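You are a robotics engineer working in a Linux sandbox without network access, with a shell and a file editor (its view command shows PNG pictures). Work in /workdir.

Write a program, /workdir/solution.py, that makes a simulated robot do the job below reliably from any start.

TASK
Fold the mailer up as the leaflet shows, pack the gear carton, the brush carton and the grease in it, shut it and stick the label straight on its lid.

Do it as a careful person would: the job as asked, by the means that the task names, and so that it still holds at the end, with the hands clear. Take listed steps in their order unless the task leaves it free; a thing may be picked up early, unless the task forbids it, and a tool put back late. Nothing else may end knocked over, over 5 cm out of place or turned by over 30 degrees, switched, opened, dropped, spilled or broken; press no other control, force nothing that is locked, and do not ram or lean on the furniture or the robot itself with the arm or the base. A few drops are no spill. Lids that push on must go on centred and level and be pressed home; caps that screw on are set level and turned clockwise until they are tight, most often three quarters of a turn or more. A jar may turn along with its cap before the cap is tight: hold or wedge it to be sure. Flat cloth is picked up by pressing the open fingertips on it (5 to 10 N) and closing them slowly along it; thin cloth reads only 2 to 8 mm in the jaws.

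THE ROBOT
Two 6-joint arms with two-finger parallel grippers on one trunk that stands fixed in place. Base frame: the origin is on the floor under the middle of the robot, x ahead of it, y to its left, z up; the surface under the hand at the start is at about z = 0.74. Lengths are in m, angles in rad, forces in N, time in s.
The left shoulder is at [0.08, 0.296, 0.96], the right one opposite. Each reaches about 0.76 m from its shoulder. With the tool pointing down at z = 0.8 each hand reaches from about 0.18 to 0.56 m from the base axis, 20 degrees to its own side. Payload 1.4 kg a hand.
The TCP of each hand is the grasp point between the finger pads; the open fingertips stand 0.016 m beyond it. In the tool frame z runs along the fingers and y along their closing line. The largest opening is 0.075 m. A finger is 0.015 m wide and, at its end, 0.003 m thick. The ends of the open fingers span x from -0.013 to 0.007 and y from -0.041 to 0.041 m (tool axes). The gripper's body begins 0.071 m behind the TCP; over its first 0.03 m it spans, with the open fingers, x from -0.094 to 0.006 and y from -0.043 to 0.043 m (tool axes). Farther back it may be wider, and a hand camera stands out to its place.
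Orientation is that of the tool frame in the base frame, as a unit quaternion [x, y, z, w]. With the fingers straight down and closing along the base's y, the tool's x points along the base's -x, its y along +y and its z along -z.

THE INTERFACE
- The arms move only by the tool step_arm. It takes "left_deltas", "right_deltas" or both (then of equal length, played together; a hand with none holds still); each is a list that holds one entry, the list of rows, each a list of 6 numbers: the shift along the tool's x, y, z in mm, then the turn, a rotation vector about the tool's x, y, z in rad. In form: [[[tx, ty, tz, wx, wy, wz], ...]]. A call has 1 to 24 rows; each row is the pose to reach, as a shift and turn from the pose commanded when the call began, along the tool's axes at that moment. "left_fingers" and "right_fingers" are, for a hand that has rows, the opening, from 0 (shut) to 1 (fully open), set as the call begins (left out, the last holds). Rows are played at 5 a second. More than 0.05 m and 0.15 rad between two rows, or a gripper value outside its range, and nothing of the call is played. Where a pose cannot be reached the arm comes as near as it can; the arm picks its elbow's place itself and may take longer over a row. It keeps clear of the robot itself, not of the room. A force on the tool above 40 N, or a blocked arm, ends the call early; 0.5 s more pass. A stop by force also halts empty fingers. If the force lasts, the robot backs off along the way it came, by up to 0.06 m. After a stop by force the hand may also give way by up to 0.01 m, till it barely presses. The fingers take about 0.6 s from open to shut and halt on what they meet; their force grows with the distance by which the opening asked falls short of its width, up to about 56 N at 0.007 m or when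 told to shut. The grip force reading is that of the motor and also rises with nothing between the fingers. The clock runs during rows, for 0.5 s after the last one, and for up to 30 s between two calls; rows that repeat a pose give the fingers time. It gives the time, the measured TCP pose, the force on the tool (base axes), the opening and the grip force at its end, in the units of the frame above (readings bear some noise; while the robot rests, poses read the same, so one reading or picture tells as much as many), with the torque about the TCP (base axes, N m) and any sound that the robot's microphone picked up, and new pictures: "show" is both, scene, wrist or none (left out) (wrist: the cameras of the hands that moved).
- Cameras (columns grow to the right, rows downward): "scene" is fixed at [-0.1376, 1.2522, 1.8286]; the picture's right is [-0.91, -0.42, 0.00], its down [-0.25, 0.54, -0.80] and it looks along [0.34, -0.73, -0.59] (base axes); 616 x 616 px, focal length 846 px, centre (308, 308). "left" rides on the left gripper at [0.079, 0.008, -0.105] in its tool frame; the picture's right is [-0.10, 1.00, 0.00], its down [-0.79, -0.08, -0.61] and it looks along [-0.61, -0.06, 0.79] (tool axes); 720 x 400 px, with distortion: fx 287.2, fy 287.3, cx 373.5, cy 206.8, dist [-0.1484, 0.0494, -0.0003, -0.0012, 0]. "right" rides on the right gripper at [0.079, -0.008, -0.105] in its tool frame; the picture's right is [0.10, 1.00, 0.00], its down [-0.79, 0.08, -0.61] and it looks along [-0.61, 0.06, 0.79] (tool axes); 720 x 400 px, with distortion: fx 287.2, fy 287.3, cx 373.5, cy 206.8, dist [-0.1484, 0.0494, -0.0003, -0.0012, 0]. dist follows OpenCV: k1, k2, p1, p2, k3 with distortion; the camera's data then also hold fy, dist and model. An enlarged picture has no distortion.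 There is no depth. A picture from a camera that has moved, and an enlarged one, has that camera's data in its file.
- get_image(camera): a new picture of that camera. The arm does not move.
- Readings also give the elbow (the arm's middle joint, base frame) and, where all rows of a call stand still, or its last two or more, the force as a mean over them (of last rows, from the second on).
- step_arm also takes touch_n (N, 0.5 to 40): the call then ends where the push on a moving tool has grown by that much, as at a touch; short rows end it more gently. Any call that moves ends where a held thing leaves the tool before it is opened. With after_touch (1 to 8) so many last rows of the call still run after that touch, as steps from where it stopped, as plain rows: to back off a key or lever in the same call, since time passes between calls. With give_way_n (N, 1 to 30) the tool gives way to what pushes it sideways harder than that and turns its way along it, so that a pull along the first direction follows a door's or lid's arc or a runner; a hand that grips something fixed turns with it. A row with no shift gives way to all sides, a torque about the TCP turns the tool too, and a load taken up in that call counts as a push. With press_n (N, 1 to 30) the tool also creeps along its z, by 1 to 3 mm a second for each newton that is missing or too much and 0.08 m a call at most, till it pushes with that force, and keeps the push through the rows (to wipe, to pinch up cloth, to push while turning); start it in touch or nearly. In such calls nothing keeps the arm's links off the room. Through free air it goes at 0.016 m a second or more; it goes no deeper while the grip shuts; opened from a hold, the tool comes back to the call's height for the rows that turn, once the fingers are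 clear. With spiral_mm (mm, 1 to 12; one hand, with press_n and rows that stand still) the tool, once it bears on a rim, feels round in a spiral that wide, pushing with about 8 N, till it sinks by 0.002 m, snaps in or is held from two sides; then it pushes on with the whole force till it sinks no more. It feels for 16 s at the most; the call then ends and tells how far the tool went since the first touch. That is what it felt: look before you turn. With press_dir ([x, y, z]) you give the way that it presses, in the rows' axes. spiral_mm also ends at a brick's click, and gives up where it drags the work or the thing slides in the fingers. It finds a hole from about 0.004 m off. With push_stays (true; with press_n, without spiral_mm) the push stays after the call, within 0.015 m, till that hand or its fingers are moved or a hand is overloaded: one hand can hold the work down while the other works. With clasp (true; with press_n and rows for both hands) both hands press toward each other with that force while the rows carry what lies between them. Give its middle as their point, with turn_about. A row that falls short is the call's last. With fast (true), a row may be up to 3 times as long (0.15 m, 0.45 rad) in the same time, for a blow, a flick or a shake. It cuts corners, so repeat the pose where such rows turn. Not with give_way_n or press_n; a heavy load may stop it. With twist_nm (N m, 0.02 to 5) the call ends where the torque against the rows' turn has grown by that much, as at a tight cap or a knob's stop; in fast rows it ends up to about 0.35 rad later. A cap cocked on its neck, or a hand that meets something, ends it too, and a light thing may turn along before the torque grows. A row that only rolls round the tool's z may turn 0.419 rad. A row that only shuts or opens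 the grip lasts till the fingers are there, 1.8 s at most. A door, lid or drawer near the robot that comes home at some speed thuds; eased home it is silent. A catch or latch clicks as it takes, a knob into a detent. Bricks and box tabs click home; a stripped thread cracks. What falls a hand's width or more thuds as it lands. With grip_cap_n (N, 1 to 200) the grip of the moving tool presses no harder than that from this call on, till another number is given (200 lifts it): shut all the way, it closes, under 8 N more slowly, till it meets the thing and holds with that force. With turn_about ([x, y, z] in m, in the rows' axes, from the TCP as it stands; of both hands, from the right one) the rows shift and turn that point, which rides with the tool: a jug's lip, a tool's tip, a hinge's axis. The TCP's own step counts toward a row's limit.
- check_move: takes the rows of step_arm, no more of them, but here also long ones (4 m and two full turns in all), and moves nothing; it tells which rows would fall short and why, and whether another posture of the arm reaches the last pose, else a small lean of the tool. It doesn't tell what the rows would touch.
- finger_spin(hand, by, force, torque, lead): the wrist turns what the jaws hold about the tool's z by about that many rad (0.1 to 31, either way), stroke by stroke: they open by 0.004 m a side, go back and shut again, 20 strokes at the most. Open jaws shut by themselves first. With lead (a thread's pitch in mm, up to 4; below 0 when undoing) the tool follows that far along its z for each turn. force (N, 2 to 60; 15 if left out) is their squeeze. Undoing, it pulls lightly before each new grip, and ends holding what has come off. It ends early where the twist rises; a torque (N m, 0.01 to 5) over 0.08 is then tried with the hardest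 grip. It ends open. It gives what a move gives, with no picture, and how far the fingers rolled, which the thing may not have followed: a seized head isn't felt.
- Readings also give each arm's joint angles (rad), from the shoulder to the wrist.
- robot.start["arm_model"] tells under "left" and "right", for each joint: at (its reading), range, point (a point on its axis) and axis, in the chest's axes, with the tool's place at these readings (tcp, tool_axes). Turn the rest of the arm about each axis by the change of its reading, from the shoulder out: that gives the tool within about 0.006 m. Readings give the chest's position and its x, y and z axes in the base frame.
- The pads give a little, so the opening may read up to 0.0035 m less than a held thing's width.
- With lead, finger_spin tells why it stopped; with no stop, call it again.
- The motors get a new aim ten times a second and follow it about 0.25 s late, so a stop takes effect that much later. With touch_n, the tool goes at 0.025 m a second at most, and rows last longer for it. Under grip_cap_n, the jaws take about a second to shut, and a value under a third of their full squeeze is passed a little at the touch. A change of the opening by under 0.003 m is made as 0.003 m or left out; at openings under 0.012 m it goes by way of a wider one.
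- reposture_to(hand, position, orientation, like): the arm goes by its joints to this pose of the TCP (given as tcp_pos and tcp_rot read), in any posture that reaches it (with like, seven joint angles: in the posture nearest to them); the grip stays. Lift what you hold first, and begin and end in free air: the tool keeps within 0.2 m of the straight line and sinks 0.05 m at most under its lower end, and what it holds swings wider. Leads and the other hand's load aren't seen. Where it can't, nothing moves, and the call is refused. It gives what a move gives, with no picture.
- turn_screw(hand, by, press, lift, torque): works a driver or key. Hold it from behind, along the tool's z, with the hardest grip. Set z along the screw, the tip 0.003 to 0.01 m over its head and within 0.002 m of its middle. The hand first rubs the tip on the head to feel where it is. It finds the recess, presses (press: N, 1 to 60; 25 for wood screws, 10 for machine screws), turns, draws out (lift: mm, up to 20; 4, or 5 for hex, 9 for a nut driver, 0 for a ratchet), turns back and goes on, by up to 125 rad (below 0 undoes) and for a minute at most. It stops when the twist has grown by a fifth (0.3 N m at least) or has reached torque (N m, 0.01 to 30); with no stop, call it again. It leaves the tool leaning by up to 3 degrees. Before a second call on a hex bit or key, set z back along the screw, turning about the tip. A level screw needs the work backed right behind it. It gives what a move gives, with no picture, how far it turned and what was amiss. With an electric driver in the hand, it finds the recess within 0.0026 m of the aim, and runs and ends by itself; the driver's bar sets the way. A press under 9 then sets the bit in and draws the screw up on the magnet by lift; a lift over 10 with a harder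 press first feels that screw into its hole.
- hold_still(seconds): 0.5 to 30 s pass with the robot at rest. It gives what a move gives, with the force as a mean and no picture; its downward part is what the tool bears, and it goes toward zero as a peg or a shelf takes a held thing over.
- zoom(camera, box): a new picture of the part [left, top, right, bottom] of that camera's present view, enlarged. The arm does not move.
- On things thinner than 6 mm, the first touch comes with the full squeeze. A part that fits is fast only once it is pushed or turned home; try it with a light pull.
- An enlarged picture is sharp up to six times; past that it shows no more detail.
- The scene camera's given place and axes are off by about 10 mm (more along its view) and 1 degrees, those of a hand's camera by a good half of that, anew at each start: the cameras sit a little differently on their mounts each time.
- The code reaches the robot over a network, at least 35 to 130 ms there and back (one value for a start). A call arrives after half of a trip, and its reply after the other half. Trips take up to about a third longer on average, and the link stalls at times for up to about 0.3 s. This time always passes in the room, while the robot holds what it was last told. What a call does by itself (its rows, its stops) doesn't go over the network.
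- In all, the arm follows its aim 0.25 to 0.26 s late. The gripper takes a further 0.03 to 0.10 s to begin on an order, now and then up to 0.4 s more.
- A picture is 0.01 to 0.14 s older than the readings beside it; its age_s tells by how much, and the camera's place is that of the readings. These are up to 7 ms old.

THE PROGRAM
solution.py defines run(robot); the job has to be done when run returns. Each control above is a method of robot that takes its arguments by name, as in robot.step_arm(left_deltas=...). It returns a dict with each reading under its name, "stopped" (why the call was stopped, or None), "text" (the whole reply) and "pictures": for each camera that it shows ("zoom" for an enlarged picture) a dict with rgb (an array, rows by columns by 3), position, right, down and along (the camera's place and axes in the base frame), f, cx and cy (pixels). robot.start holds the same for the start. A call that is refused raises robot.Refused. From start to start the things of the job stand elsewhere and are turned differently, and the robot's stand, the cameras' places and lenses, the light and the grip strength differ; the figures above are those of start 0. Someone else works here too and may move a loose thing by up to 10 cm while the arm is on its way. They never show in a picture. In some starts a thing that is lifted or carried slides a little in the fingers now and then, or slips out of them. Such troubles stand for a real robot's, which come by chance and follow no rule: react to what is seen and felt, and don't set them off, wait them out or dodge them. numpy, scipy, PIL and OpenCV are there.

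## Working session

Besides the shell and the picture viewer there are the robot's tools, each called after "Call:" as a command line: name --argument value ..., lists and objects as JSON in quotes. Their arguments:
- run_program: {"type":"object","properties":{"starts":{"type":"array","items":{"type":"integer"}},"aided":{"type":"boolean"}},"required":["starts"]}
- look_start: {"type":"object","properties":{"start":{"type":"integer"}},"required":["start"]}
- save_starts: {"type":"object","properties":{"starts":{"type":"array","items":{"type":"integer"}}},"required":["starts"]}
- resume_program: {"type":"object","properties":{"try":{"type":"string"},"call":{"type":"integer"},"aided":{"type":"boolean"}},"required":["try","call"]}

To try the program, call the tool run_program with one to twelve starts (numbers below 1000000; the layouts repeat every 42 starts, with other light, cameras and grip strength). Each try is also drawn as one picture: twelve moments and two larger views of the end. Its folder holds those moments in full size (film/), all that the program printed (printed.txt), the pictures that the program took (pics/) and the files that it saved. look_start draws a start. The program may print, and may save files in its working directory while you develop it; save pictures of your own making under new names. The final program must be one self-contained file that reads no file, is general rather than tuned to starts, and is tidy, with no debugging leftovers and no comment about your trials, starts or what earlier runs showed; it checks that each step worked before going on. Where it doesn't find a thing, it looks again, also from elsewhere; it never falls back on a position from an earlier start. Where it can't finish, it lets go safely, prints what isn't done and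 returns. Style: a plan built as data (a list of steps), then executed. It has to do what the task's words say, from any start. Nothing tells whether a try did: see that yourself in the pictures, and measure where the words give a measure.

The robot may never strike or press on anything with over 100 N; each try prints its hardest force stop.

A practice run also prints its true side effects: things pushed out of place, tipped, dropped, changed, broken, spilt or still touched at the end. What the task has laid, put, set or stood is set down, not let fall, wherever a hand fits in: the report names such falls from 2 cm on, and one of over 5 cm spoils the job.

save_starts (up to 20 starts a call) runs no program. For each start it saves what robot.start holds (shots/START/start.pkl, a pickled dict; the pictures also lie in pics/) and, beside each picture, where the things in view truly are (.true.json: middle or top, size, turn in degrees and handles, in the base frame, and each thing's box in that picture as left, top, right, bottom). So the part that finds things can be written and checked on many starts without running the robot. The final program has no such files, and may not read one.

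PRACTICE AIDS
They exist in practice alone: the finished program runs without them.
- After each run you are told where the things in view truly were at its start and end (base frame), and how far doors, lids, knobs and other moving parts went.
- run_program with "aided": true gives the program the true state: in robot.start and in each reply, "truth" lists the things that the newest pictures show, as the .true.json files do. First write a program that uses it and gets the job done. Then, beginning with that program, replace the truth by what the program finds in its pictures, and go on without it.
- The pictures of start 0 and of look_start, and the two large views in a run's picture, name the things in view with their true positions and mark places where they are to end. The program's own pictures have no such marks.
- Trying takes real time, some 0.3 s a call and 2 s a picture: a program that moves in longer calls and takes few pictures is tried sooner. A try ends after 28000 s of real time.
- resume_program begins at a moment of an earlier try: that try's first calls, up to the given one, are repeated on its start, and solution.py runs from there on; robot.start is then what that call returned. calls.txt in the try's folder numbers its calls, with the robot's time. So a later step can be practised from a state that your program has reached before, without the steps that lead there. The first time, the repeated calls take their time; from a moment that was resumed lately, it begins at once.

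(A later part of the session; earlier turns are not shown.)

Call:
run_program --starts '[145,146,147,148,150,151,152,153,154,155,157,181]'

```text
start 145: the program ran to its end; ended at 1452 s after 684 calls; force stops 0; side effects: none; picture: runs/094_start145/film.png
truly, at the start (base frame, m): mailer middle [0.481, 0.031, 0.741], turned 138.0 degrees; gear carton middle [0.458, 0.297, 0.75], turned 33.0 degrees; mailer inside top [0.478, 0.028, 0.743], turned 138.0 degrees; brush carton middle [0.586, 0.337, 0.749], turned -8.0 degrees; grease middle [0.401, 0.37, 0.75], turned 113.0 degrees; label middle [0.438, -0.34, 0.815], turned -90.0 degrees; mailer right lid wing middle [0.291, -0.028, 0.741], turned to 0.0 degrees (shut 90.0, open 0.0); mailer lid middle [0.368, -0.096, 0.741], turned to -0.0 degrees (shut 90.0, open 0.0); mailer tuck flap middle [0.315, -0.155, 0.741], turned to -0.0 degrees (shut 90.0, open 0.0); mailer right back ear middle [0.339, 0.044, 0.741], turned to 0.0 degrees (shut 90.0, open 0.0); mailer back wall middle [0.424, -0.033, 0.741], turned to -0.0 degrees (shut 90.0, open 0.0); mailer right inner wall middle [0.342, 0.155, 0.741], turned to 0.0 degrees (shut 90.0, open 0.0); mailer right wall top middle [0.365, 0.134, 0.741], turned to 0.0 degrees (shut 90.0, open 0.0); mailer right outer wall middle [0.39, 0.112, 0.741], turned to -0.0 degrees (shut 90.0, open 0.0); mailer left lid wing middle [0.445, -0.165, 0.741], turned to 0.0 degrees (shut 90.0, open 0.0); mailer right front ear middle [0.451, 0.17, 0.741], turned to -0.0 degrees (shut 90.0, open 0.0)
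truly, at the end (base frame, m): mailer middle [0.414, -0.07, 0.741], turned -67.0 degrees; label middle [0.42, -0.09, 0.799], turned -66.0 degrees; label feeder middle [0.481, -0.34, 0.777], turned -90.0 degrees
truly, parts that move: mailer right lid wing turns from 90 (shut) to 0 (open) degrees: 0 at the start, -0.1 to 157.2 on the way, 89 at the end; mailer lid turns from 90 (shut) to 0 (open) degrees: -0 at the start, -0 to 91.5 on the way, 91.4 at the end; mailer tuck flap turns from 90 (shut) to 0 (open) degrees: -0 at the start, -1.2 to 133.5 on the way, 88.2 at the end; mailer right back ear turns from 90 (shut) to 0 (open) degrees: 0 at the start, -15.8 to 155.7 on the way, 89.5 at the end; mailer back wall turns from 90 (shut) to 0 (open) degrees: -0 at the start, -0.1 to 148.6 on the way, 91 at the end; mailer right inner wall turns from 90 (shut) to 0 (open) degrees: 0 at the start, 0 to 106.7 on the way, 98.9 at the end; mailer right wall top turns from 90 (shut) to 0 (open) degrees: 0 at the start, -0.4 to 99 on the way, 80.3 at the end; mailer right outer wall turns from 90 (shut) to 0 (open) degrees: -0 at the start, -0.2 to 90.5 on the way, 89.6 at the end

start 146: the program ran to its end; ended at 1641 s after 736 calls; force stops 1, the hardest at 40 N; side effects: none; picture: runs/094_start146/film.png
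truly, at the start (base frame, m): mailer middle [0.27, -0.018, 0.741], turned -114.0 degrees; gear carton middle [0.234, 0.213, 0.75], turned 106.0 degrees; mailer inside top [0.273, -0.02, 0.743], turned -114.0 degrees; brush carton middle [0.448, 0.15, 0.749], turned 31.0 degrees; grease middle [0.288, 0.322, 0.75], turned 68.0 degrees; label middle [0.36, -0.353, 0.815], turned -60.0 degrees; mailer right outer wall middle [0.22, -0.13, 0.741], turned to -0.0 degrees (shut 90.0, open 0.0); mailer back wall middle [0.348, -0.053, 0.741], turned to -0.0 degrees (shut 90.0, open 0.0); mailer right back ear middle [0.3, -0.157, 0.741], turned to 0.0 degrees (shut 90.0, open 0.0); mailer front wall middle [0.192, 0.016, 0.741], turned to 0.0 degrees (shut 90.0, open 0.0); mailer left wall top middle [0.332, 0.123, 0.741], turned to 0.0 degrees (shut 90.0, open 0.0); mailer left inner wall middle [0.345, 0.153, 0.741], turned to 0.0 degrees (shut 90.0, open 0.0); mailer right wall top middle [0.207, -0.16, 0.741], turned to 0.0 degrees (shut 90.0, open 0.0); mailer left outer wall middle [0.319, 0.094, 0.741], turned to -0.0 degrees (shut 90.0, open 0.0); mailer right front ear middle [0.146, -0.089, 0.741], turned to -0.0 degrees (shut 90.0, open 0.0); mailer left front ear middle [0.239, 0.121, 0.741], turned to -0.0 degrees (shut 90.0, open 0.0)
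truly, at the end (base frame, m): mailer middle [0.417, -0.008, 0.741], turned -59.0 degrees; label middle [0.427, -0.028, 0.799], turned -59.0 degrees; label feeder middle [0.398, -0.332, 0.777], turned -60.0 degrees
truly, parts that move: mailer right outer wall turns from 90 (shut) to 0 (open) degrees: -0 at the start, -0.1 to 90.5 on the way, 89.6 at the end; mailer back wall turns from 90 (shut) to 0 (open) degrees: -0 at the start, -0 to 149 on the way, 91 at the end; mailer right back ear turns from 90 (shut) to 0 (open) degrees: 0 at the start, -29.6 to 154.6 on the way, 89.5 at the end; mailer front wall turns from 90 (shut) to 0 (open) degrees: 0 at the start, 0 to 137.4 on the way, 89.4 at the end; mailer left wall top turns from 90 (shut) to 0 (open) degrees: 0 at the start, 0 to 98.3 on the way, 80.5 at the end; mailer left inner wall turns from 90 (shut) to 0 (open) degrees: 0 at the start, 0 to 110.5 on the way, 98.7 at the end; mailer right wall top turns from 90 (shut) to 0 (open) degrees: 0 at the start, -0.3 to 99.3 on the way, 81.1 at the end; mailer left outer wall turns from 90 (shut) to 0 (open) degrees: -0 at the start, -0 to 90.5 on the way, 89.6 at the end
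Setback at 'roll and lock the right wall': stopped in row 4 (left hand): the force on the tool passed its limit at 40 N (the readings are from after the stop); the commanded pose is now the measured one

start 147: the program ran to its end; ended at 1407 s after 680 calls; force stops 0; side effects: none; picture: runs/094_start147/film.png
truly, at the start (base frame, m): mailer middle [0.376, 0.033, 0.741], turned -114.0 degrees; gear carton middle [0.458, 0.336, 0.75], turned -122.0 degrees; mailer inside top [0.38, 0.031, 0.743], turned -114.0 degrees; brush carton middle [0.582, 0.14, 0.749], turned 133.0 degrees; grease middle [0.284, 0.296, 0.75], turned -133.0 degrees; label middle [0.364, -0.411, 0.815], turned -112.0 degrees; mailer right front ear middle [0.252, -0.037, 0.741], turned to -0.0 degrees (shut 90.0, open 0.0); mailer left front ear middle [0.347, 0.172, 0.741], turned to -0.0 degrees (shut 90.0, open 0.0); mailer right outer wall middle [0.326, -0.078, 0.741], turned to -0.0 degrees (shut 90.0, open 0.0); mailer right wall top middle [0.312, -0.108, 0.741], turned to 0.0 degrees (shut 90.0, open 0.0); mailer right inner wall middle [0.299, -0.137, 0.741], turned to 0.0 degrees (shut 90.0, open 0.0); mailer left outer wall middle [0.427, 0.145, 0.741], turned to -0.0 degrees (shut 90.0, open 0.0); mailer left wall top middle [0.44, 0.174, 0.741], turned to 0.0 degrees (shut 90.0, open 0.0); mailer left inner wall middle [0.454, 0.203, 0.741], turned to 0.0 degrees (shut 90.0, open 0.0); mailer front wall middle [0.299, 0.068, 0.741], turned to 0.0 degrees (shut 90.0, open 0.0); mailer right back ear middle [0.405, -0.106, 0.741], turned to 0.0 degrees (shut 90.0, open 0.0)
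truly, at the end (base frame, m): mailer middle [0.41, -0.129, 0.741], turned -71.0 degrees; label middle [0.416, -0.151, 0.799], turned -72.0 degrees; label feeder middle [0.404, -0.428, 0.777], turned -112.0 degrees
truly, parts that move: mailer right front ear turns from 90 (shut) to 0 (open) degrees: -0 at the start, -14.6 to 159.9 on the way, 89.5 at the end; mailer left front ear turns from 90 (shut) to 0 (open) degrees: -0 at the start, -14.6 to 161.5 on the way, 89.5 at the end; mailer right outer wall turns from 90 (shut) to 0 (open) degrees: -0 at the start, -0 to 90.5 on the way, 89.6 at the end; mailer right wall top turns from 90 (shut) to 0 (open) degrees: 0 at the start, 0 to 98.7 on the way, 80.5 at the end; mailer right inner wall turns from 90 (shut) to 0 (open) degrees: 0 at the start, 0 to 103.6 on the way, 98.7 at the end; mailer left outer wall turns from 90 (shut) to 0 (open) degrees: -0 at the start, -0.1 to 90.5 on the way, 89.6 at the end; mailer left wall top turns from 90 (shut) to 0 (open) degrees: 0 at the start, -0.3 to 99.2 on the way, 81.3 at the end; mailer left inner wall turns from 90 (shut) to 0 (open) degrees: 0 at the start, 0 to 98.9 on the way, 97.9 at the end

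start 148: the program ran to its end; ended at 1449 s after 697 calls; force stops 0; side effects: none; picture: runs/094_start148/film.png
truly, at the start (base frame, m): mailer middle [0.356, 0.022, 0.741], turned -112.0 degrees; gear carton middle [0.28, 0.237, 0.75], turned 88.0 degrees; mailer inside top [0.36, 0.02, 0.743], turned -112.0 degrees; brush carton middle [0.289, 0.323, 0.749], turned 46.0 degrees; grease middle [0.594, 0.209, 0.75], turned 124.0 degrees; label middle [0.391, -0.306, 0.815], turned -108.0 degrees; mailer right front ear middle [0.235, -0.054, 0.741], turned to -0.0 degrees (shut 90.0, open 0.0); mailer right outer wall middle [0.31, -0.092, 0.741], turned to -0.0 degrees (shut 90.0, open 0.0); mailer right wall top middle [0.298, -0.122, 0.741], turned to 0.0 degrees (shut 90.0, open 0.0); mailer front wall middle [0.277, 0.053, 0.741], turned to 0.0 degrees (shut 90.0, open 0.0); mailer right inner wall middle [0.286, -0.152, 0.741], turned to 0.0 degrees (shut 90.0, open 0.0); mailer right back ear middle [0.391, -0.116, 0.741], turned to 0.0 degrees (shut 90.0, open 0.0); mailer left front ear middle [0.321, 0.159, 0.741], turned to -0.0 degrees (shut 90.0, open 0.0); mailer back wall middle [0.435, -0.01, 0.741], turned to -0.0 degrees (shut 90.0, open 0.0); mailer left inner wall middle [0.426, 0.195, 0.741], turned to 0.0 degrees (shut 90.0, open 0.0); mailer left wall top middle [0.414, 0.165, 0.741], turned to 0.0 degrees (shut 90.0, open 0.0)
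truly, at the end (base frame, m): mailer middle [0.437, -0.012, 0.741], turned -60.0 degrees; label middle [0.447, -0.033, 0.799], turned -61.0 degrees; label feeder middle [0.432, -0.32, 0.777], turned -108.0 degrees
truly, parts that move: mailer right front ear turns from 90 (shut) to 0 (open) degrees: -0 at the start, -21.2 to 161.1 on the way, 89.5 at the end; mailer right outer wall turns from 90 (shut) to 0 (open) degrees: -0 at the start, -0 to 90.5 on the way, 89.6 at the end; mailer right wall top turns from 90 (shut) to 0 (open) degrees: 0 at the start, 0 to 99 on the way, 81.2 at the end; mailer front wall turns from 90 (shut) to 0 (open) degrees: 0 at the start, 0 to 144 on the way, 89.4 at the end; mailer right inner wall turns from 90 (shut) to 0 (open) degrees: 0 at the start, 0 to 109.5 on the way, 98 at the end; mailer right back ear turns from 90 (shut) to 0 (open) degrees: 0 at the start, -29.1 to 154 on the way, 89.5 at the end; mailer left front ear turns from 90 (shut) to 0 (open) degrees: -0 at the start, -21.2 to 161.3 on the way, 89.5 at the end; mailer back wall turns from 90 (shut) to 0 (open) degrees: -0 at the start, -0 to 148.9 on the way, 91.1 at the end

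start 150: the program ran to its end; ended at 1591 s after 744 calls; force stops 0; side effects: none; picture: runs/094_start150/film.png
truly, at the start (base frame, m): mailer middle [0.384, -0.078, 0.741], turned -87.0 degrees; gear carton middle [0.52, 0.145, 0.75], turned 146.0 degrees; mailer inside top [0.388, -0.077, 0.743], turned -87.0 degrees; brush carton middle [0.627, 0.237, 0.749], turned -146.0 degrees; grease middle [0.67, 0.111, 0.75], turned 75.0 degrees; label middle [0.467, -0.429, 0.815], turned -88.0 degrees; mailer right front ear middle [0.307, -0.197, 0.741], turned to -0.0 degrees (shut 90.0, open 0.0); mailer right outer wall middle [0.391, -0.2, 0.741], turned to -0.0 degrees (shut 90.0, open 0.0); mailer right wall top middle [0.393, -0.232, 0.741], turned to 0.0 degrees (shut 90.0, open 0.0); mailer right inner wall middle [0.395, -0.264, 0.741], turned to 0.0 degrees (shut 90.0, open 0.0); mailer front wall middle [0.299, -0.083, 0.741], turned to -0.0 degrees (shut 90.0, open 0.0); mailer right back ear middle [0.475, -0.188, 0.741], turned to 0.0 degrees (shut 90.0, open 0.0); mailer back wall middle [0.47, -0.073, 0.741], turned to -0.0 degrees (shut 90.0, open 0.0); mailer right lid wing middle [0.56, -0.171, 0.741], turned to 0.0 degrees (shut 90.0, open 0.0); mailer left front ear middle [0.293, 0.032, 0.741], turned to -0.0 degrees (shut 90.0, open 0.0); mailer left outer wall middle [0.377, 0.045, 0.741], turned to -0.0 degrees (shut 90.0, open 0.0)
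truly, at the end (base frame, m): mailer middle [0.422, -0.099, 0.741], turned -67.0 degrees; label middle [0.428, -0.119, 0.799], turned -67.0 degrees; label feeder middle [0.51, -0.427, 0.777], turned -88.0 degrees
truly, parts that move: mailer right front ear turns from 90 (shut) to 0 (open) degrees: -0 at the start, -12.8 to 162.6 on the way, 89.5 at the end; mailer right outer wall turns from 90 (shut) to 0 (open) degrees: -0 at the start, -0 to 90.5 on the way, 89.6 at the end; mailer right wall top turns from 90 (shut) to 0 (open) degrees: 0 at the start, -0.3 to 98.8 on the way, 80.4 at the end; mailer right inner wall turns from 90 (shut) to 0 (open) degrees: 0 at the start, 0 to 109.9 on the way, 98.8 at the end; mailer front wall turns from 90 (shut) to 0 (open) degrees: -0 at the start, -0 to 141 on the way, 89.4 at the end; mailer right back ear turns from 90 (shut) to 0 (open) degrees: 0 at the start, -31.2 to 162.8 on the way, 89.5 at the end; mailer back wall turns from 90 (shut) to 0 (open) degrees: -0 at the start, -0.1 to 149.5 on the way, 91 at the end; mailer right lid wing turns from 90 (shut) to 0 (open) degrees: 0 at the start, 0 to 158.2 on the way, 90.4 at the end
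Setback at 'pack the three items': the left hand has no proper grip

start 151: the program ran to its end; ended at 1427 s after 704 calls; force stops 0; side effects: none; picture: runs/094_start151/film.png
truly, at the start (base frame, m): mailer middle [0.378, 0.029, 0.741], turned -98.0 degrees; gear carton middle [0.332, 0.429, 0.75], turned 99.0 degrees; mailer inside top [0.382, 0.028, 0.743], turned -98.0 degrees; brush carton middle [0.478, 0.304, 0.749], turned 145.0 degrees; grease middle [0.57, 0.261, 0.75], turned 3.0 degrees; label middle [0.486, -0.283, 0.815], turned -114.0 degrees; label feeder middle [0.525, -0.3, 0.777], turned -114.0 degrees; mailer right inner wall middle [0.351, -0.156, 0.741], turned to 0.0 degrees (shut 90.0, open 0.0); mailer right wall top middle [0.356, -0.124, 0.741], turned to 0.0 degrees (shut 90.0, open 0.0); mailer right outer wall middle [0.361, -0.092, 0.741], turned to -0.0 degrees (shut 90.0, open 0.0); mailer right front ear middle [0.278, -0.072, 0.741], turned to -0.0 degrees (shut 90.0, open 0.0); mailer right back ear middle [0.445, -0.097, 0.741], turned to 0.0 degrees (shut 90.0, open 0.0); mailer left inner wall middle [0.405, 0.214, 0.741], turned to 0.0 degrees (shut 90.0, open 0.0); mailer right lid wing middle [0.532, -0.098, 0.741], turned to 0.0 degrees (shut 90.0, open 0.0)
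truly, at the end (base frame, m): mailer middle [0.415, -0.015, 0.741], turned -56.0 degrees; label middle [0.423, -0.031, 0.799], turned -56.0 degrees; label feeder middle [0.525, -0.3, 0.777], turned -114.0 degrees
truly, parts that move: mailer right inner wall turns from 90 (shut) to 0 (open) degrees: 0 at the start, 0 to 107.3 on the way, 98.5 at the end; mailer right wall top turns from 90 (shut) to 0 (open) degrees: 0 at the start, -0.2 to 99 on the way, 80.7 at the end; mailer right outer wall turns from 90 (shut) to 0 (open) degrees: -0 at the start, -0.1 to 90.5 on the way, 89.6 at the end; mailer right front ear turns from 90 (shut) to 0 (open) degrees: -0 at the start, -10.7 to 162.4 on the way, 89.5 at the end; mailer right back ear turns from 90 (shut) to 0 (open) degrees: 0 at the start, -29.6 to 152.8 on the way, 89.5 at the end; mailer left inner wall turns from 90 (shut) to 0 (open) degrees: 0 at the start, 0 to 110.5 on the way, 98.8 at the end; mailer right lid wing turns from 90 (shut) to 0 (open) degrees: 0 at the start, 0 to 161.7 on the way, 92 at the end; mailer back wall turns from 90 (shut) to 0 (open) degrees: -0 at the start, -0.1 to 149.1 on the way, 91 at the end

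start 152: the program ran to its end; ended at 1408 s after 681 calls; force stops 0; side effects: none; picture: runs/094_start152/film.png
truly, at the start (base frame, m): mailer middle [0.418, 0.045, 0.741], turned -93.0 degrees; gear carton middle [0.624, 0.252, 0.75], turned 67.0 degrees; mailer inside top [0.422, 0.045, 0.743], turned -93.0 degrees; brush carton middle [0.715, 0.164, 0.749], turned 35.0 degrees; grease middle [0.48, 0.373, 0.75], turned -124.0 degrees; label middle [0.507, -0.376, 0.815], turned -80.0 degrees; mailer left front ear middle [0.341, 0.164, 0.741], turned to -0.0 degrees (shut 90.0, open 0.0); mailer left wall top middle [0.427, 0.2, 0.741], turned to 0.0 degrees (shut 90.0, open 0.0); mailer left inner wall middle [0.429, 0.232, 0.741], turned to 0.0 degrees (shut 90.0, open 0.0); mailer left outer wall middle [0.425, 0.168, 0.741], turned to -0.0 degrees (shut 90.0, open 0.0); mailer right front ear middle [0.328, -0.065, 0.741], turned to -0.0 degrees (shut 90.0, open 0.0); mailer front wall middle [0.333, 0.05, 0.741], turned to -0.0 degrees (shut 90.0, open 0.0); mailer left back ear middle [0.509, 0.155, 0.741], turned to 0.0 degrees (shut 90.0, open 0.0); mailer right wall top middle [0.41, -0.109, 0.741], turned to 0.0 degrees (shut 90.0, open 0.0); mailer right outer wall middle [0.412, -0.077, 0.741], turned to -0.0 degrees (shut 90.0, open 0.0); mailer right inner wall middle [0.408, -0.141, 0.741], turned to 0.0 degrees (shut 90.0, open 0.0)
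truly, at the end (base frame, m): mailer middle [0.462, -0.007, 0.741], turned -63.0 degrees; label middle [0.471, -0.025, 0.799], turned -64.0 degrees; label feeder middle [0.55, -0.369, 0.777], turned -80.0 degrees
truly, parts that move: mailer left front ear turns from 90 (shut) to 0 (open) degrees: -0 at the start, -17.8 to 163.2 on the way, 89.5 at the end; mailer left wall top turns from 90 (shut) to 0 (open) degrees: 0 at the start, -0.3 to 98.3 on the way, 80.6 at the end; mailer left inner wall turns from 90 (shut) to 0 (open) degrees: 0 at the start, -0.1 to 110.6 on the way, 98.6 at the end; mailer left outer wall turns from 90 (shut) to 0 (open) degrees: -0 at the start, -0.1 to 90.5 on the way, 89.6 at the end; mailer right front ear turns from 90 (shut) to 0 (open) degrees: -0 at the start, -17.8 to 160.4 on the way, 89.5 at the end; mailer front wall turns from 90 (shut) to 0 (open) degrees: -0 at the start, -0 to 142.8 on the way, 89.3 at the end; mailer left back ear turns from 90 (shut) to 0 (open) degrees: 0 at the start, -28.7 to 159.2 on the way, 89.5 at the end; mailer right wall top turns from 90 (shut) to 0 (open) degrees: 0 at the start, 0 to 98.8 on the way, 80.6 at the end

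start 153: the program ran to its end; ended at 1408 s after 681 calls; force stops 0; side effects: none; picture: runs/094_start153/film.png
truly, at the start (base frame, m): mailer middle [0.481, 0.046, 0.741], turned -145.0 degrees; gear carton middle [0.548, 0.316, 0.75], turned 147.0 degrees; mailer inside top [0.483, 0.043, 0.743], turned -145.0 degrees; brush carton middle [0.444, 0.271, 0.749], turned 146.0 degrees; grease middle [0.344, 0.259, 0.75], turned -43.0 degrees; label middle [0.377, -0.4, 0.815], turned -66.0 degrees; mailer right inner wall middle [0.328, -0.061, 0.741], turned to 0.0 degrees (shut 90.0, open 0.0); mailer right wall top middle [0.354, -0.043, 0.741], turned to 0.0 degrees (shut 90.0, open 0.0); mailer right outer wall middle [0.381, -0.024, 0.741], turned to -0.0 degrees (shut 90.0, open 0.0); mailer right front ear middle [0.338, 0.049, 0.741], turned to -0.0 degrees (shut 90.0, open 0.0); mailer right back ear middle [0.435, -0.089, 0.741], turned to 0.0 degrees (shut 90.0, open 0.0); mailer right lid wing middle [0.495, -0.152, 0.741], turned to 0.0 degrees (shut 90.0, open 0.0); mailer front wall middle [0.431, 0.116, 0.741], turned to 0.0 degrees (shut 90.0, open 0.0); mailer back wall middle [0.53, -0.024, 0.741], turned to -0.0 degrees (shut 90.0, open 0.0); label feeder middle [0.416, -0.383, 0.777], turned -66.0 degrees; mailer lid middle [0.578, -0.092, 0.741], turned to -0.0 degrees (shut 90.0, open 0.0)
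truly, at the end (base frame, m): mailer middle [0.421, -0.085, 0.741], turned -62.0 degrees; label middle [0.429, -0.103, 0.799], turned -62.0 degrees
truly, parts that move: mailer right inner wall turns from 90 (shut) to 0 (open) degrees: 0 at the start, 0 to 110.4 on the way, 98.9 at the end; mailer right wall top turns from 90 (shut) to 0 (open) degrees: 0 at the start, 0 to 99.1 on the way, 80.3 at the end; mailer right outer wall turns from 90 (shut) to 0 (open) degrees: -0 at the start, -0 to 90.5 on the way, 89.6 at the end; mailer right front ear turns from 90 (shut) to 0 (open) degrees: -0 at the start, -13.3 to 161.9 on the way, 89.5 at the end; mailer right back ear turns from 90 (shut) to 0 (open) degrees: 0 at the start, -29.8 to 155.2 on the way, 89.5 at the end; mailer right lid wing turns from 90 (shut) to 0 (open) degrees: 0 at the start, 0 to 158.3 on the way, 90.3 at the end; mailer front wall turns from 90 (shut) to 0 (open) degrees: 0 at the start, 0 to 141.2 on the way, 89.4 at the end; mailer back wall turns from 90 (shut) to 0 (open) degrees: -0 at the start, -0 to 149.1 on the way, 91.1 at the end

start 154: the program ran to its end; ended at 1496 s after 714 calls; force stops 0; side effects: none; picture: runs/094_start154/film.png
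truly, at the start (base frame, m): mailer middle [0.453, 0.048, 0.741], turned -126.0 degrees; gear carton middle [0.551, 0.337, 0.75], turned -93.0 degrees; mailer inside top [0.456, 0.045, 0.743], turned -126.0 degrees; brush carton middle [0.339, 0.295, 0.749], turned 74.0 degrees; grease middle [0.64, 0.282, 0.75], turned 25.0 degrees; label middle [0.491, -0.276, 0.815], turned -127.0 degrees; mailer left front ear middle [0.453, 0.19, 0.741], turned to -0.0 degrees (shut 90.0, open 0.0); mailer front wall middle [0.385, 0.098, 0.741], turned to 0.0 degrees (shut 90.0, open 0.0); label feeder middle [0.525, -0.302, 0.777], turned -127.0 degrees; mailer left wall top middle [0.545, 0.172, 0.741], turned to 0.0 degrees (shut 90.0, open 0.0); mailer left inner wall middle [0.564, 0.198, 0.741], turned to 0.0 degrees (shut 90.0, open 0.0); mailer left outer wall middle [0.526, 0.146, 0.741], turned to -0.0 degrees (shut 90.0, open 0.0); mailer right front ear middle [0.317, 0.005, 0.741], turned to -0.0 degrees (shut 90.0, open 0.0); mailer right inner wall middle [0.343, -0.103, 0.741], turned to 0.0 degrees (shut 90.0, open 0.0); mailer left back ear middle [0.589, 0.09, 0.741], turned to 0.0 degrees (shut 90.0, open 0.0); mailer right wall top middle [0.361, -0.077, 0.741], turned to 0.0 degrees (shut 90.0, open 0.0)
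truly, at the end (base frame, m): mailer middle [0.394, -0.055, 0.741], turned -62.0 degrees; gear carton middle [0.411, -0.1, 0.753], turned -151.0 degrees; label middle [0.404, -0.077, 0.799], turned -62.0 degrees
truly, parts that move: mailer left front ear turns from 90 (shut) to 0 (open) degrees: -0 at the start, -18.1 to 159 on the way, 89.5 at the end; mailer front wall turns from 90 (shut) to 0 (open) degrees: 0 at the start, 0 to 142.9 on the way, 89.5 at the end; mailer left wall top turns from 90 (shut) to 0 (open) degrees: 0 at the start, 0 to 99.2 on the way, 80.5 at the end; mailer left inner wall turns from 90 (shut) to 0 (open) degrees: 0 at the start, 0 to 105.9 on the way, 98.7 at the end; mailer left outer wall turns from 90 (shut) to 0 (open) degrees: -0 at the start, -0 to 90.4 on the way, 89.6 at the end; mailer right front ear turns from 90 (shut) to 0 (open) degrees: -0 at the start, -18.1 to 161 on the way, 89.5 at the end; mailer right inner wall turns from 90 (shut) to 0 (open) degrees: 0 at the start, 0 to 110.6 on the way, 98.7 at the end; mailer left back ear turns from 90 (shut) to 0 (open) degrees: 0 at the start, -30.6 to 156.5 on the way, 89.5 at the end

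start 155: the program ran to its end; ended at 1430 s after 693 calls; force stops 0; side effects: none; picture: runs/094_start155/film.png
truly, at the start (base frame, m): mailer middle [0.312, -0.153, 0.741], turned -110.0 degrees; gear carton middle [0.504, 0.088, 0.75], turned -9.0 degrees; mailer inside top [0.316, -0.155, 0.743], turned -110.0 degrees; brush carton middle [0.234, 0.101, 0.749], turned 6.0 degrees; grease middle [0.366, 0.245, 0.75], turned -27.0 degrees; label middle [0.252, -0.446, 0.815], turned -121.0 degrees; mailer left front ear middle [0.272, -0.017, 0.741], turned to -0.0 degrees (shut 90.0, open 0.0); mailer right outer wall middle [0.271, -0.269, 0.741], turned to -0.0 degrees (shut 90.0, open 0.0); mailer right back ear middle [0.353, -0.29, 0.741], turned to 0.0 degrees (shut 90.0, open 0.0); mailer back wall middle [0.393, -0.182, 0.741], turned to -0.0 degrees (shut 90.0, open 0.0); mailer left inner wall middle [0.375, 0.022, 0.741], turned to 0.0 degrees (shut 90.0, open 0.0); mailer right wall top middle [0.26, -0.299, 0.741], turned to 0.0 degrees (shut 90.0, open 0.0); mailer left wall top middle [0.364, -0.008, 0.741], turned to 0.0 degrees (shut 90.0, open 0.0); mailer left outer wall middle [0.354, -0.038, 0.741], turned to -0.0 degrees (shut 90.0, open 0.0); mailer right inner wall middle [0.249, -0.329, 0.741], turned to 0.0 degrees (shut 90.0, open 0.0); mailer right front ear middle [0.194, -0.233, 0.741], turned to -0.0 degrees (shut 90.0, open 0.0)
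truly, at the end (base frame, m): mailer middle [0.425, -0.113, 0.741], turned -67.0 degrees; label middle [0.431, -0.135, 0.799], turned -69.0 degrees; label feeder middle [0.288, -0.468, 0.777], turned -121.0 degrees
truly, parts that move: mailer left front ear turns from 90 (shut) to 0 (open) degrees: -0 at the start, -8.3 to 161.2 on the way, 89.5 at the end; mailer right outer wall turns from 90 (shut) to 0 (open) degrees: -0 at the start, -0 to 90.5 on the way, 89.6 at the end; mailer right back ear turns from 90 (shut) to 0 (open) degrees: 0 at the start, -31.9 to 154.4 on the way, 89.5 at the end; mailer back wall turns from 90 (shut) to 0 (open) degrees: -0 at the start, -0 to 149.6 on the way, 91.2 at the end; mailer left inner wall turns from 90 (shut) to 0 (open) degrees: 0 at the start, 0 to 110.5 on the way, 97.5 at the end; mailer right wall top turns from 90 (shut) to 0 (open) degrees: 0 at the start, 0 to 98.3 on the way, 80.2 at the end; mailer left wall top turns from 90 (shut) to 0 (open) degrees: 0 at the start, -0.3 to 98.5 on the way, 81.7 at the end; mailer left outer wall turns from 90 (shut) to 0 (open) degrees: -0 at the start, -0 to 90.5 on the way, 89.6 at the end

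start 157: the program ran to its end; ended at 1529 s after 718 calls; force stops 0; side effects: none; picture: runs/094_start157/film.png
truly, at the start (base frame, m): mailer middle [0.306, 0.021, 0.741], turned -100.0 degrees; gear carton middle [0.559, 0.208, 0.75], turned -58.0 degrees; mailer inside top [0.31, 0.02, 0.743], turned -100.0 degrees; brush carton middle [0.481, 0.172, 0.749], turned -154.0 degrees; grease middle [0.433, 0.289, 0.75], turned -1.0 degrees; label middle [0.49, -0.343, 0.815], turned -52.0 degrees; mailer right outer wall middle [0.284, -0.1, 0.741], turned to -0.0 degrees (shut 90.0, open 0.0); mailer right back ear middle [0.368, -0.107, 0.741], turned to 0.0 degrees (shut 90.0, open 0.0); mailer right wall top middle [0.278, -0.131, 0.741], turned to 0.0 degrees (shut 90.0, open 0.0); mailer right inner wall middle [0.272, -0.163, 0.741], turned to 0.0 degrees (shut 90.0, open 0.0); mailer back wall middle [0.39, 0.006, 0.741], turned to -0.0 degrees (shut 90.0, open 0.0); mailer right front ear middle [0.202, -0.077, 0.741], turned to -0.0 degrees (shut 90.0, open 0.0); mailer right lid wing middle [0.455, -0.111, 0.741], turned to 0.0 degrees (shut 90.0, open 0.0); mailer front wall middle [0.222, 0.036, 0.741], turned to 0.0 degrees (shut 90.0, open 0.0); mailer lid middle [0.473, -0.009, 0.741], turned to -0.0 degrees (shut 90.0, open 0.0); mailer left back ear middle [0.409, 0.119, 0.741], turned to 0.0 degrees (shut 90.0, open 0.0)
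truly, at the end (base frame, m): mailer middle [0.462, -0.024, 0.741], turned -66.0 degrees; label middle [0.471, -0.042, 0.799], turned -66.0 degrees
truly, parts that move: mailer right outer wall turns from 90 (shut) to 0 (open) degrees: -0 at the start, -0 to 90.5 on the way, 89.6 at the end; mailer right back ear turns from 90 (shut) to 0 (open) degrees: 0 at the start, -30.8 to 156.2 on the way, 89.5 at the end; mailer right wall top turns from 90 (shut) to 0 (open) degrees: 0 at the start, -0.3 to 99.1 on the way, 81.2 at the end; mailer right inner wall turns from 90 (shut) to 0 (open) degrees: 0 at the start, 0 to 99.4 on the way, 98 at the end; mailer back wall turns from 90 (shut) to 0 (open) degrees: -0 at the start, -0.2 to 149.4 on the way, 91 at the end; mailer right front ear turns from 90 (shut) to 0 (open) degrees: -0 at the start, -18.8 to 162 on the way, 89.5 at the end; mailer right lid wing turns from 90 (shut) to 0 (open) degrees: 0 at the start, 0 to 159 on the way, 92.2 at the end; mailer front wall turns from 90 (shut) to 0 (open) degrees: 0 at the start, 0 to 143.2 on the way, 89.4 at the end

start 181: the program ran to its end; ended at 1564 s after 745 calls; force stops 0; side effects: none; picture: runs/094_start181/film.png
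truly, at the start (base frame, m): mailer middle [0.395, 0.144, 0.741], turned -171.0 degrees; gear carton middle [0.415, 0.443, 0.75], turned 2.0 degrees; mailer inside top [0.395, 0.14, 0.743], turned -171.0 degrees; brush carton middle [0.543, 0.333, 0.749], turned 148.0 degrees; grease middle [0.431, 0.378, 0.75], turned 176.0 degrees; label middle [0.454, -0.315, 0.815], turned -60.0 degrees; mailer right back ear middle [0.295, 0.043, 0.741], turned to 0.0 degrees (shut 90.0, open 0.0); mailer right lid wing middle [0.32, -0.04, 0.741], turned to 0.0 degrees (shut 90.0, open 0.0); mailer right wall top middle [0.242, 0.12, 0.741], turned to -0.0 degrees (shut 90.0, open 0.0); mailer right outer wall middle [0.274, 0.125, 0.741], turned to -0.0 degrees (shut 90.0, open 0.0); mailer right inner wall middle [0.21, 0.114, 0.741], turned to -0.0 degrees (shut 90.0, open 0.0); mailer back wall middle [0.408, 0.06, 0.741], turned to -0.0 degrees (shut 90.0, open 0.0); mailer lid middle [0.422, -0.023, 0.741], turned to -0.0 degrees (shut 90.0, open 0.0); mailer tuck flap middle [0.434, -0.102, 0.741], turned to -0.0 degrees (shut 90.0, open 0.0); mailer right front ear middle [0.268, 0.209, 0.741], turned to -0.0 degrees (shut 90.0, open 0.0); mailer front wall middle [0.381, 0.228, 0.741], turned to 0.0 degrees (shut 90.0, open 0.0)
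truly, at the end (base frame, m): mailer middle [0.433, -0.01, 0.741], turned -59.0 degrees; label middle [0.444, -0.028, 0.799], turned -58.0 degrees; label feeder middle [0.491, -0.293, 0.777], turned -60.0 degrees
truly, parts that move: mailer right back ear turns from 90 (shut) to 0 (open) degrees: 0 at the start, -29.6 to 158.2 on the way, 89.5 at the end; mailer right lid wing turns from 90 (shut) to 0 (open) degrees: 0 at the start, -0.1 to 167.3 on the way, 96.4 at the end; mailer right wall top turns from 90 (shut) to 0 (open) degrees: -0 at the start, -0.4 to 99.3 on the way, 80.5 at the end; mailer right outer wall turns from 90 (shut) to 0 (open) degrees: -0 at the start, -0.1 to 90.5 on the way, 89.6 at the end; mailer right inner wall turns from 90 (shut) to 0 (open) degrees: -0 at the start, -0 to 108.4 on the way, 98.7 at the end; mailer back wall turns from 90 (shut) to 0 (open) degrees: -0 at the start, -0.3 to 149 on the way, 91 at the end; mailer lid turns from 90 (shut) to 0 (open) degrees: -0 at the start, -0.9 to 91.5 on the way, 91.4 at the end; mailer tuck flap turns from 90 (shut) to 0 (open) degrees: -0 at the start, -0.7 to 132.6 on the way, 88.1 at the end
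```

```bash
cd /workdir; for d in runs/094_*; do echo "$d: $(cat $d/printed.txt | tr '\n' '|' | cut -c1-400)"; done; cat dev/inside.py; python3 dev/inside.py 094
```

```text
runs/094_start145: 
runs/094_start146: Setback at 'roll and lock the right wall': stopped in row 4 (left hand): the force on the tool passed its limit at 40 N (the readings are from after the stop); the commanded pose is now the measured one|
runs/094_start147: 
runs/094_start148: 
runs/094_start150: Setback at 'pack the three items': the left hand has no proper grip|
runs/094_start151: 
runs/094_start152: 
runs/094_start153: 
runs/094_start154: 
runs/094_start155: 
runs/094_start157: 
runs/094_start181: 
import sys,glob,cv2,numpy as np
exec(open('/workdir/solution.py').read().split('\ndef run(')[0]) if 0 else None
for f in sorted(glob.glob('/workdir/src/*.py')): exec(open(f).read())
sys.path.insert(0,'/workdir/dev'); from mont import mont
ims=[];labs=[];ends=[]
for d in sorted(glob.glob(f'/workdir/runs/{sys.argv[1]}_start*')):
    fs=sorted([p for p in glob.glob(d+'/pics/*.png') if 'scene' not in p],key=lambda p:int(p.split('/')[-1].split('_')[0]))
    best=(0,None)
    for p in fs[len(fs)*3//5:]:
        rgb=cv2.GaussianBlur(cv2.imread(p)[...,::-1].astype(np.float32),(0,0),1)
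        near=cv2.blur(is_card(rgb).astype(np.float32),(151,151))>0.4
        n=min((KINDS[k].shows(rgb)&near).sum() for k in ITEMS)
        if n>best[0]: best=(n,p,np.argwhere(KINDS[ITEMS[1]].shows(rgb)&near).mean(0).astype(int))
    im=cv2.copyMakeBorder(cv2.imread(best[1]),200,200,200,200,0); y,x=best[2]
    ims.append(im[y+20:y+380,x:x+400]); labs.append(d.split('start')[1]+' '+best[1].split('/')[-1][:-4])
    ends.append(cv2.resize(cv2.imread([p for p in fs if 'zoom' in p][-1]),(400,400),interpolation=cv2.INTER_AREA))
mont(ims,'/tmp/inside.png',4,1,labs); mont(ends,'/tmp/ends.png',4,1,[l.split()[0] for l in labs])
```

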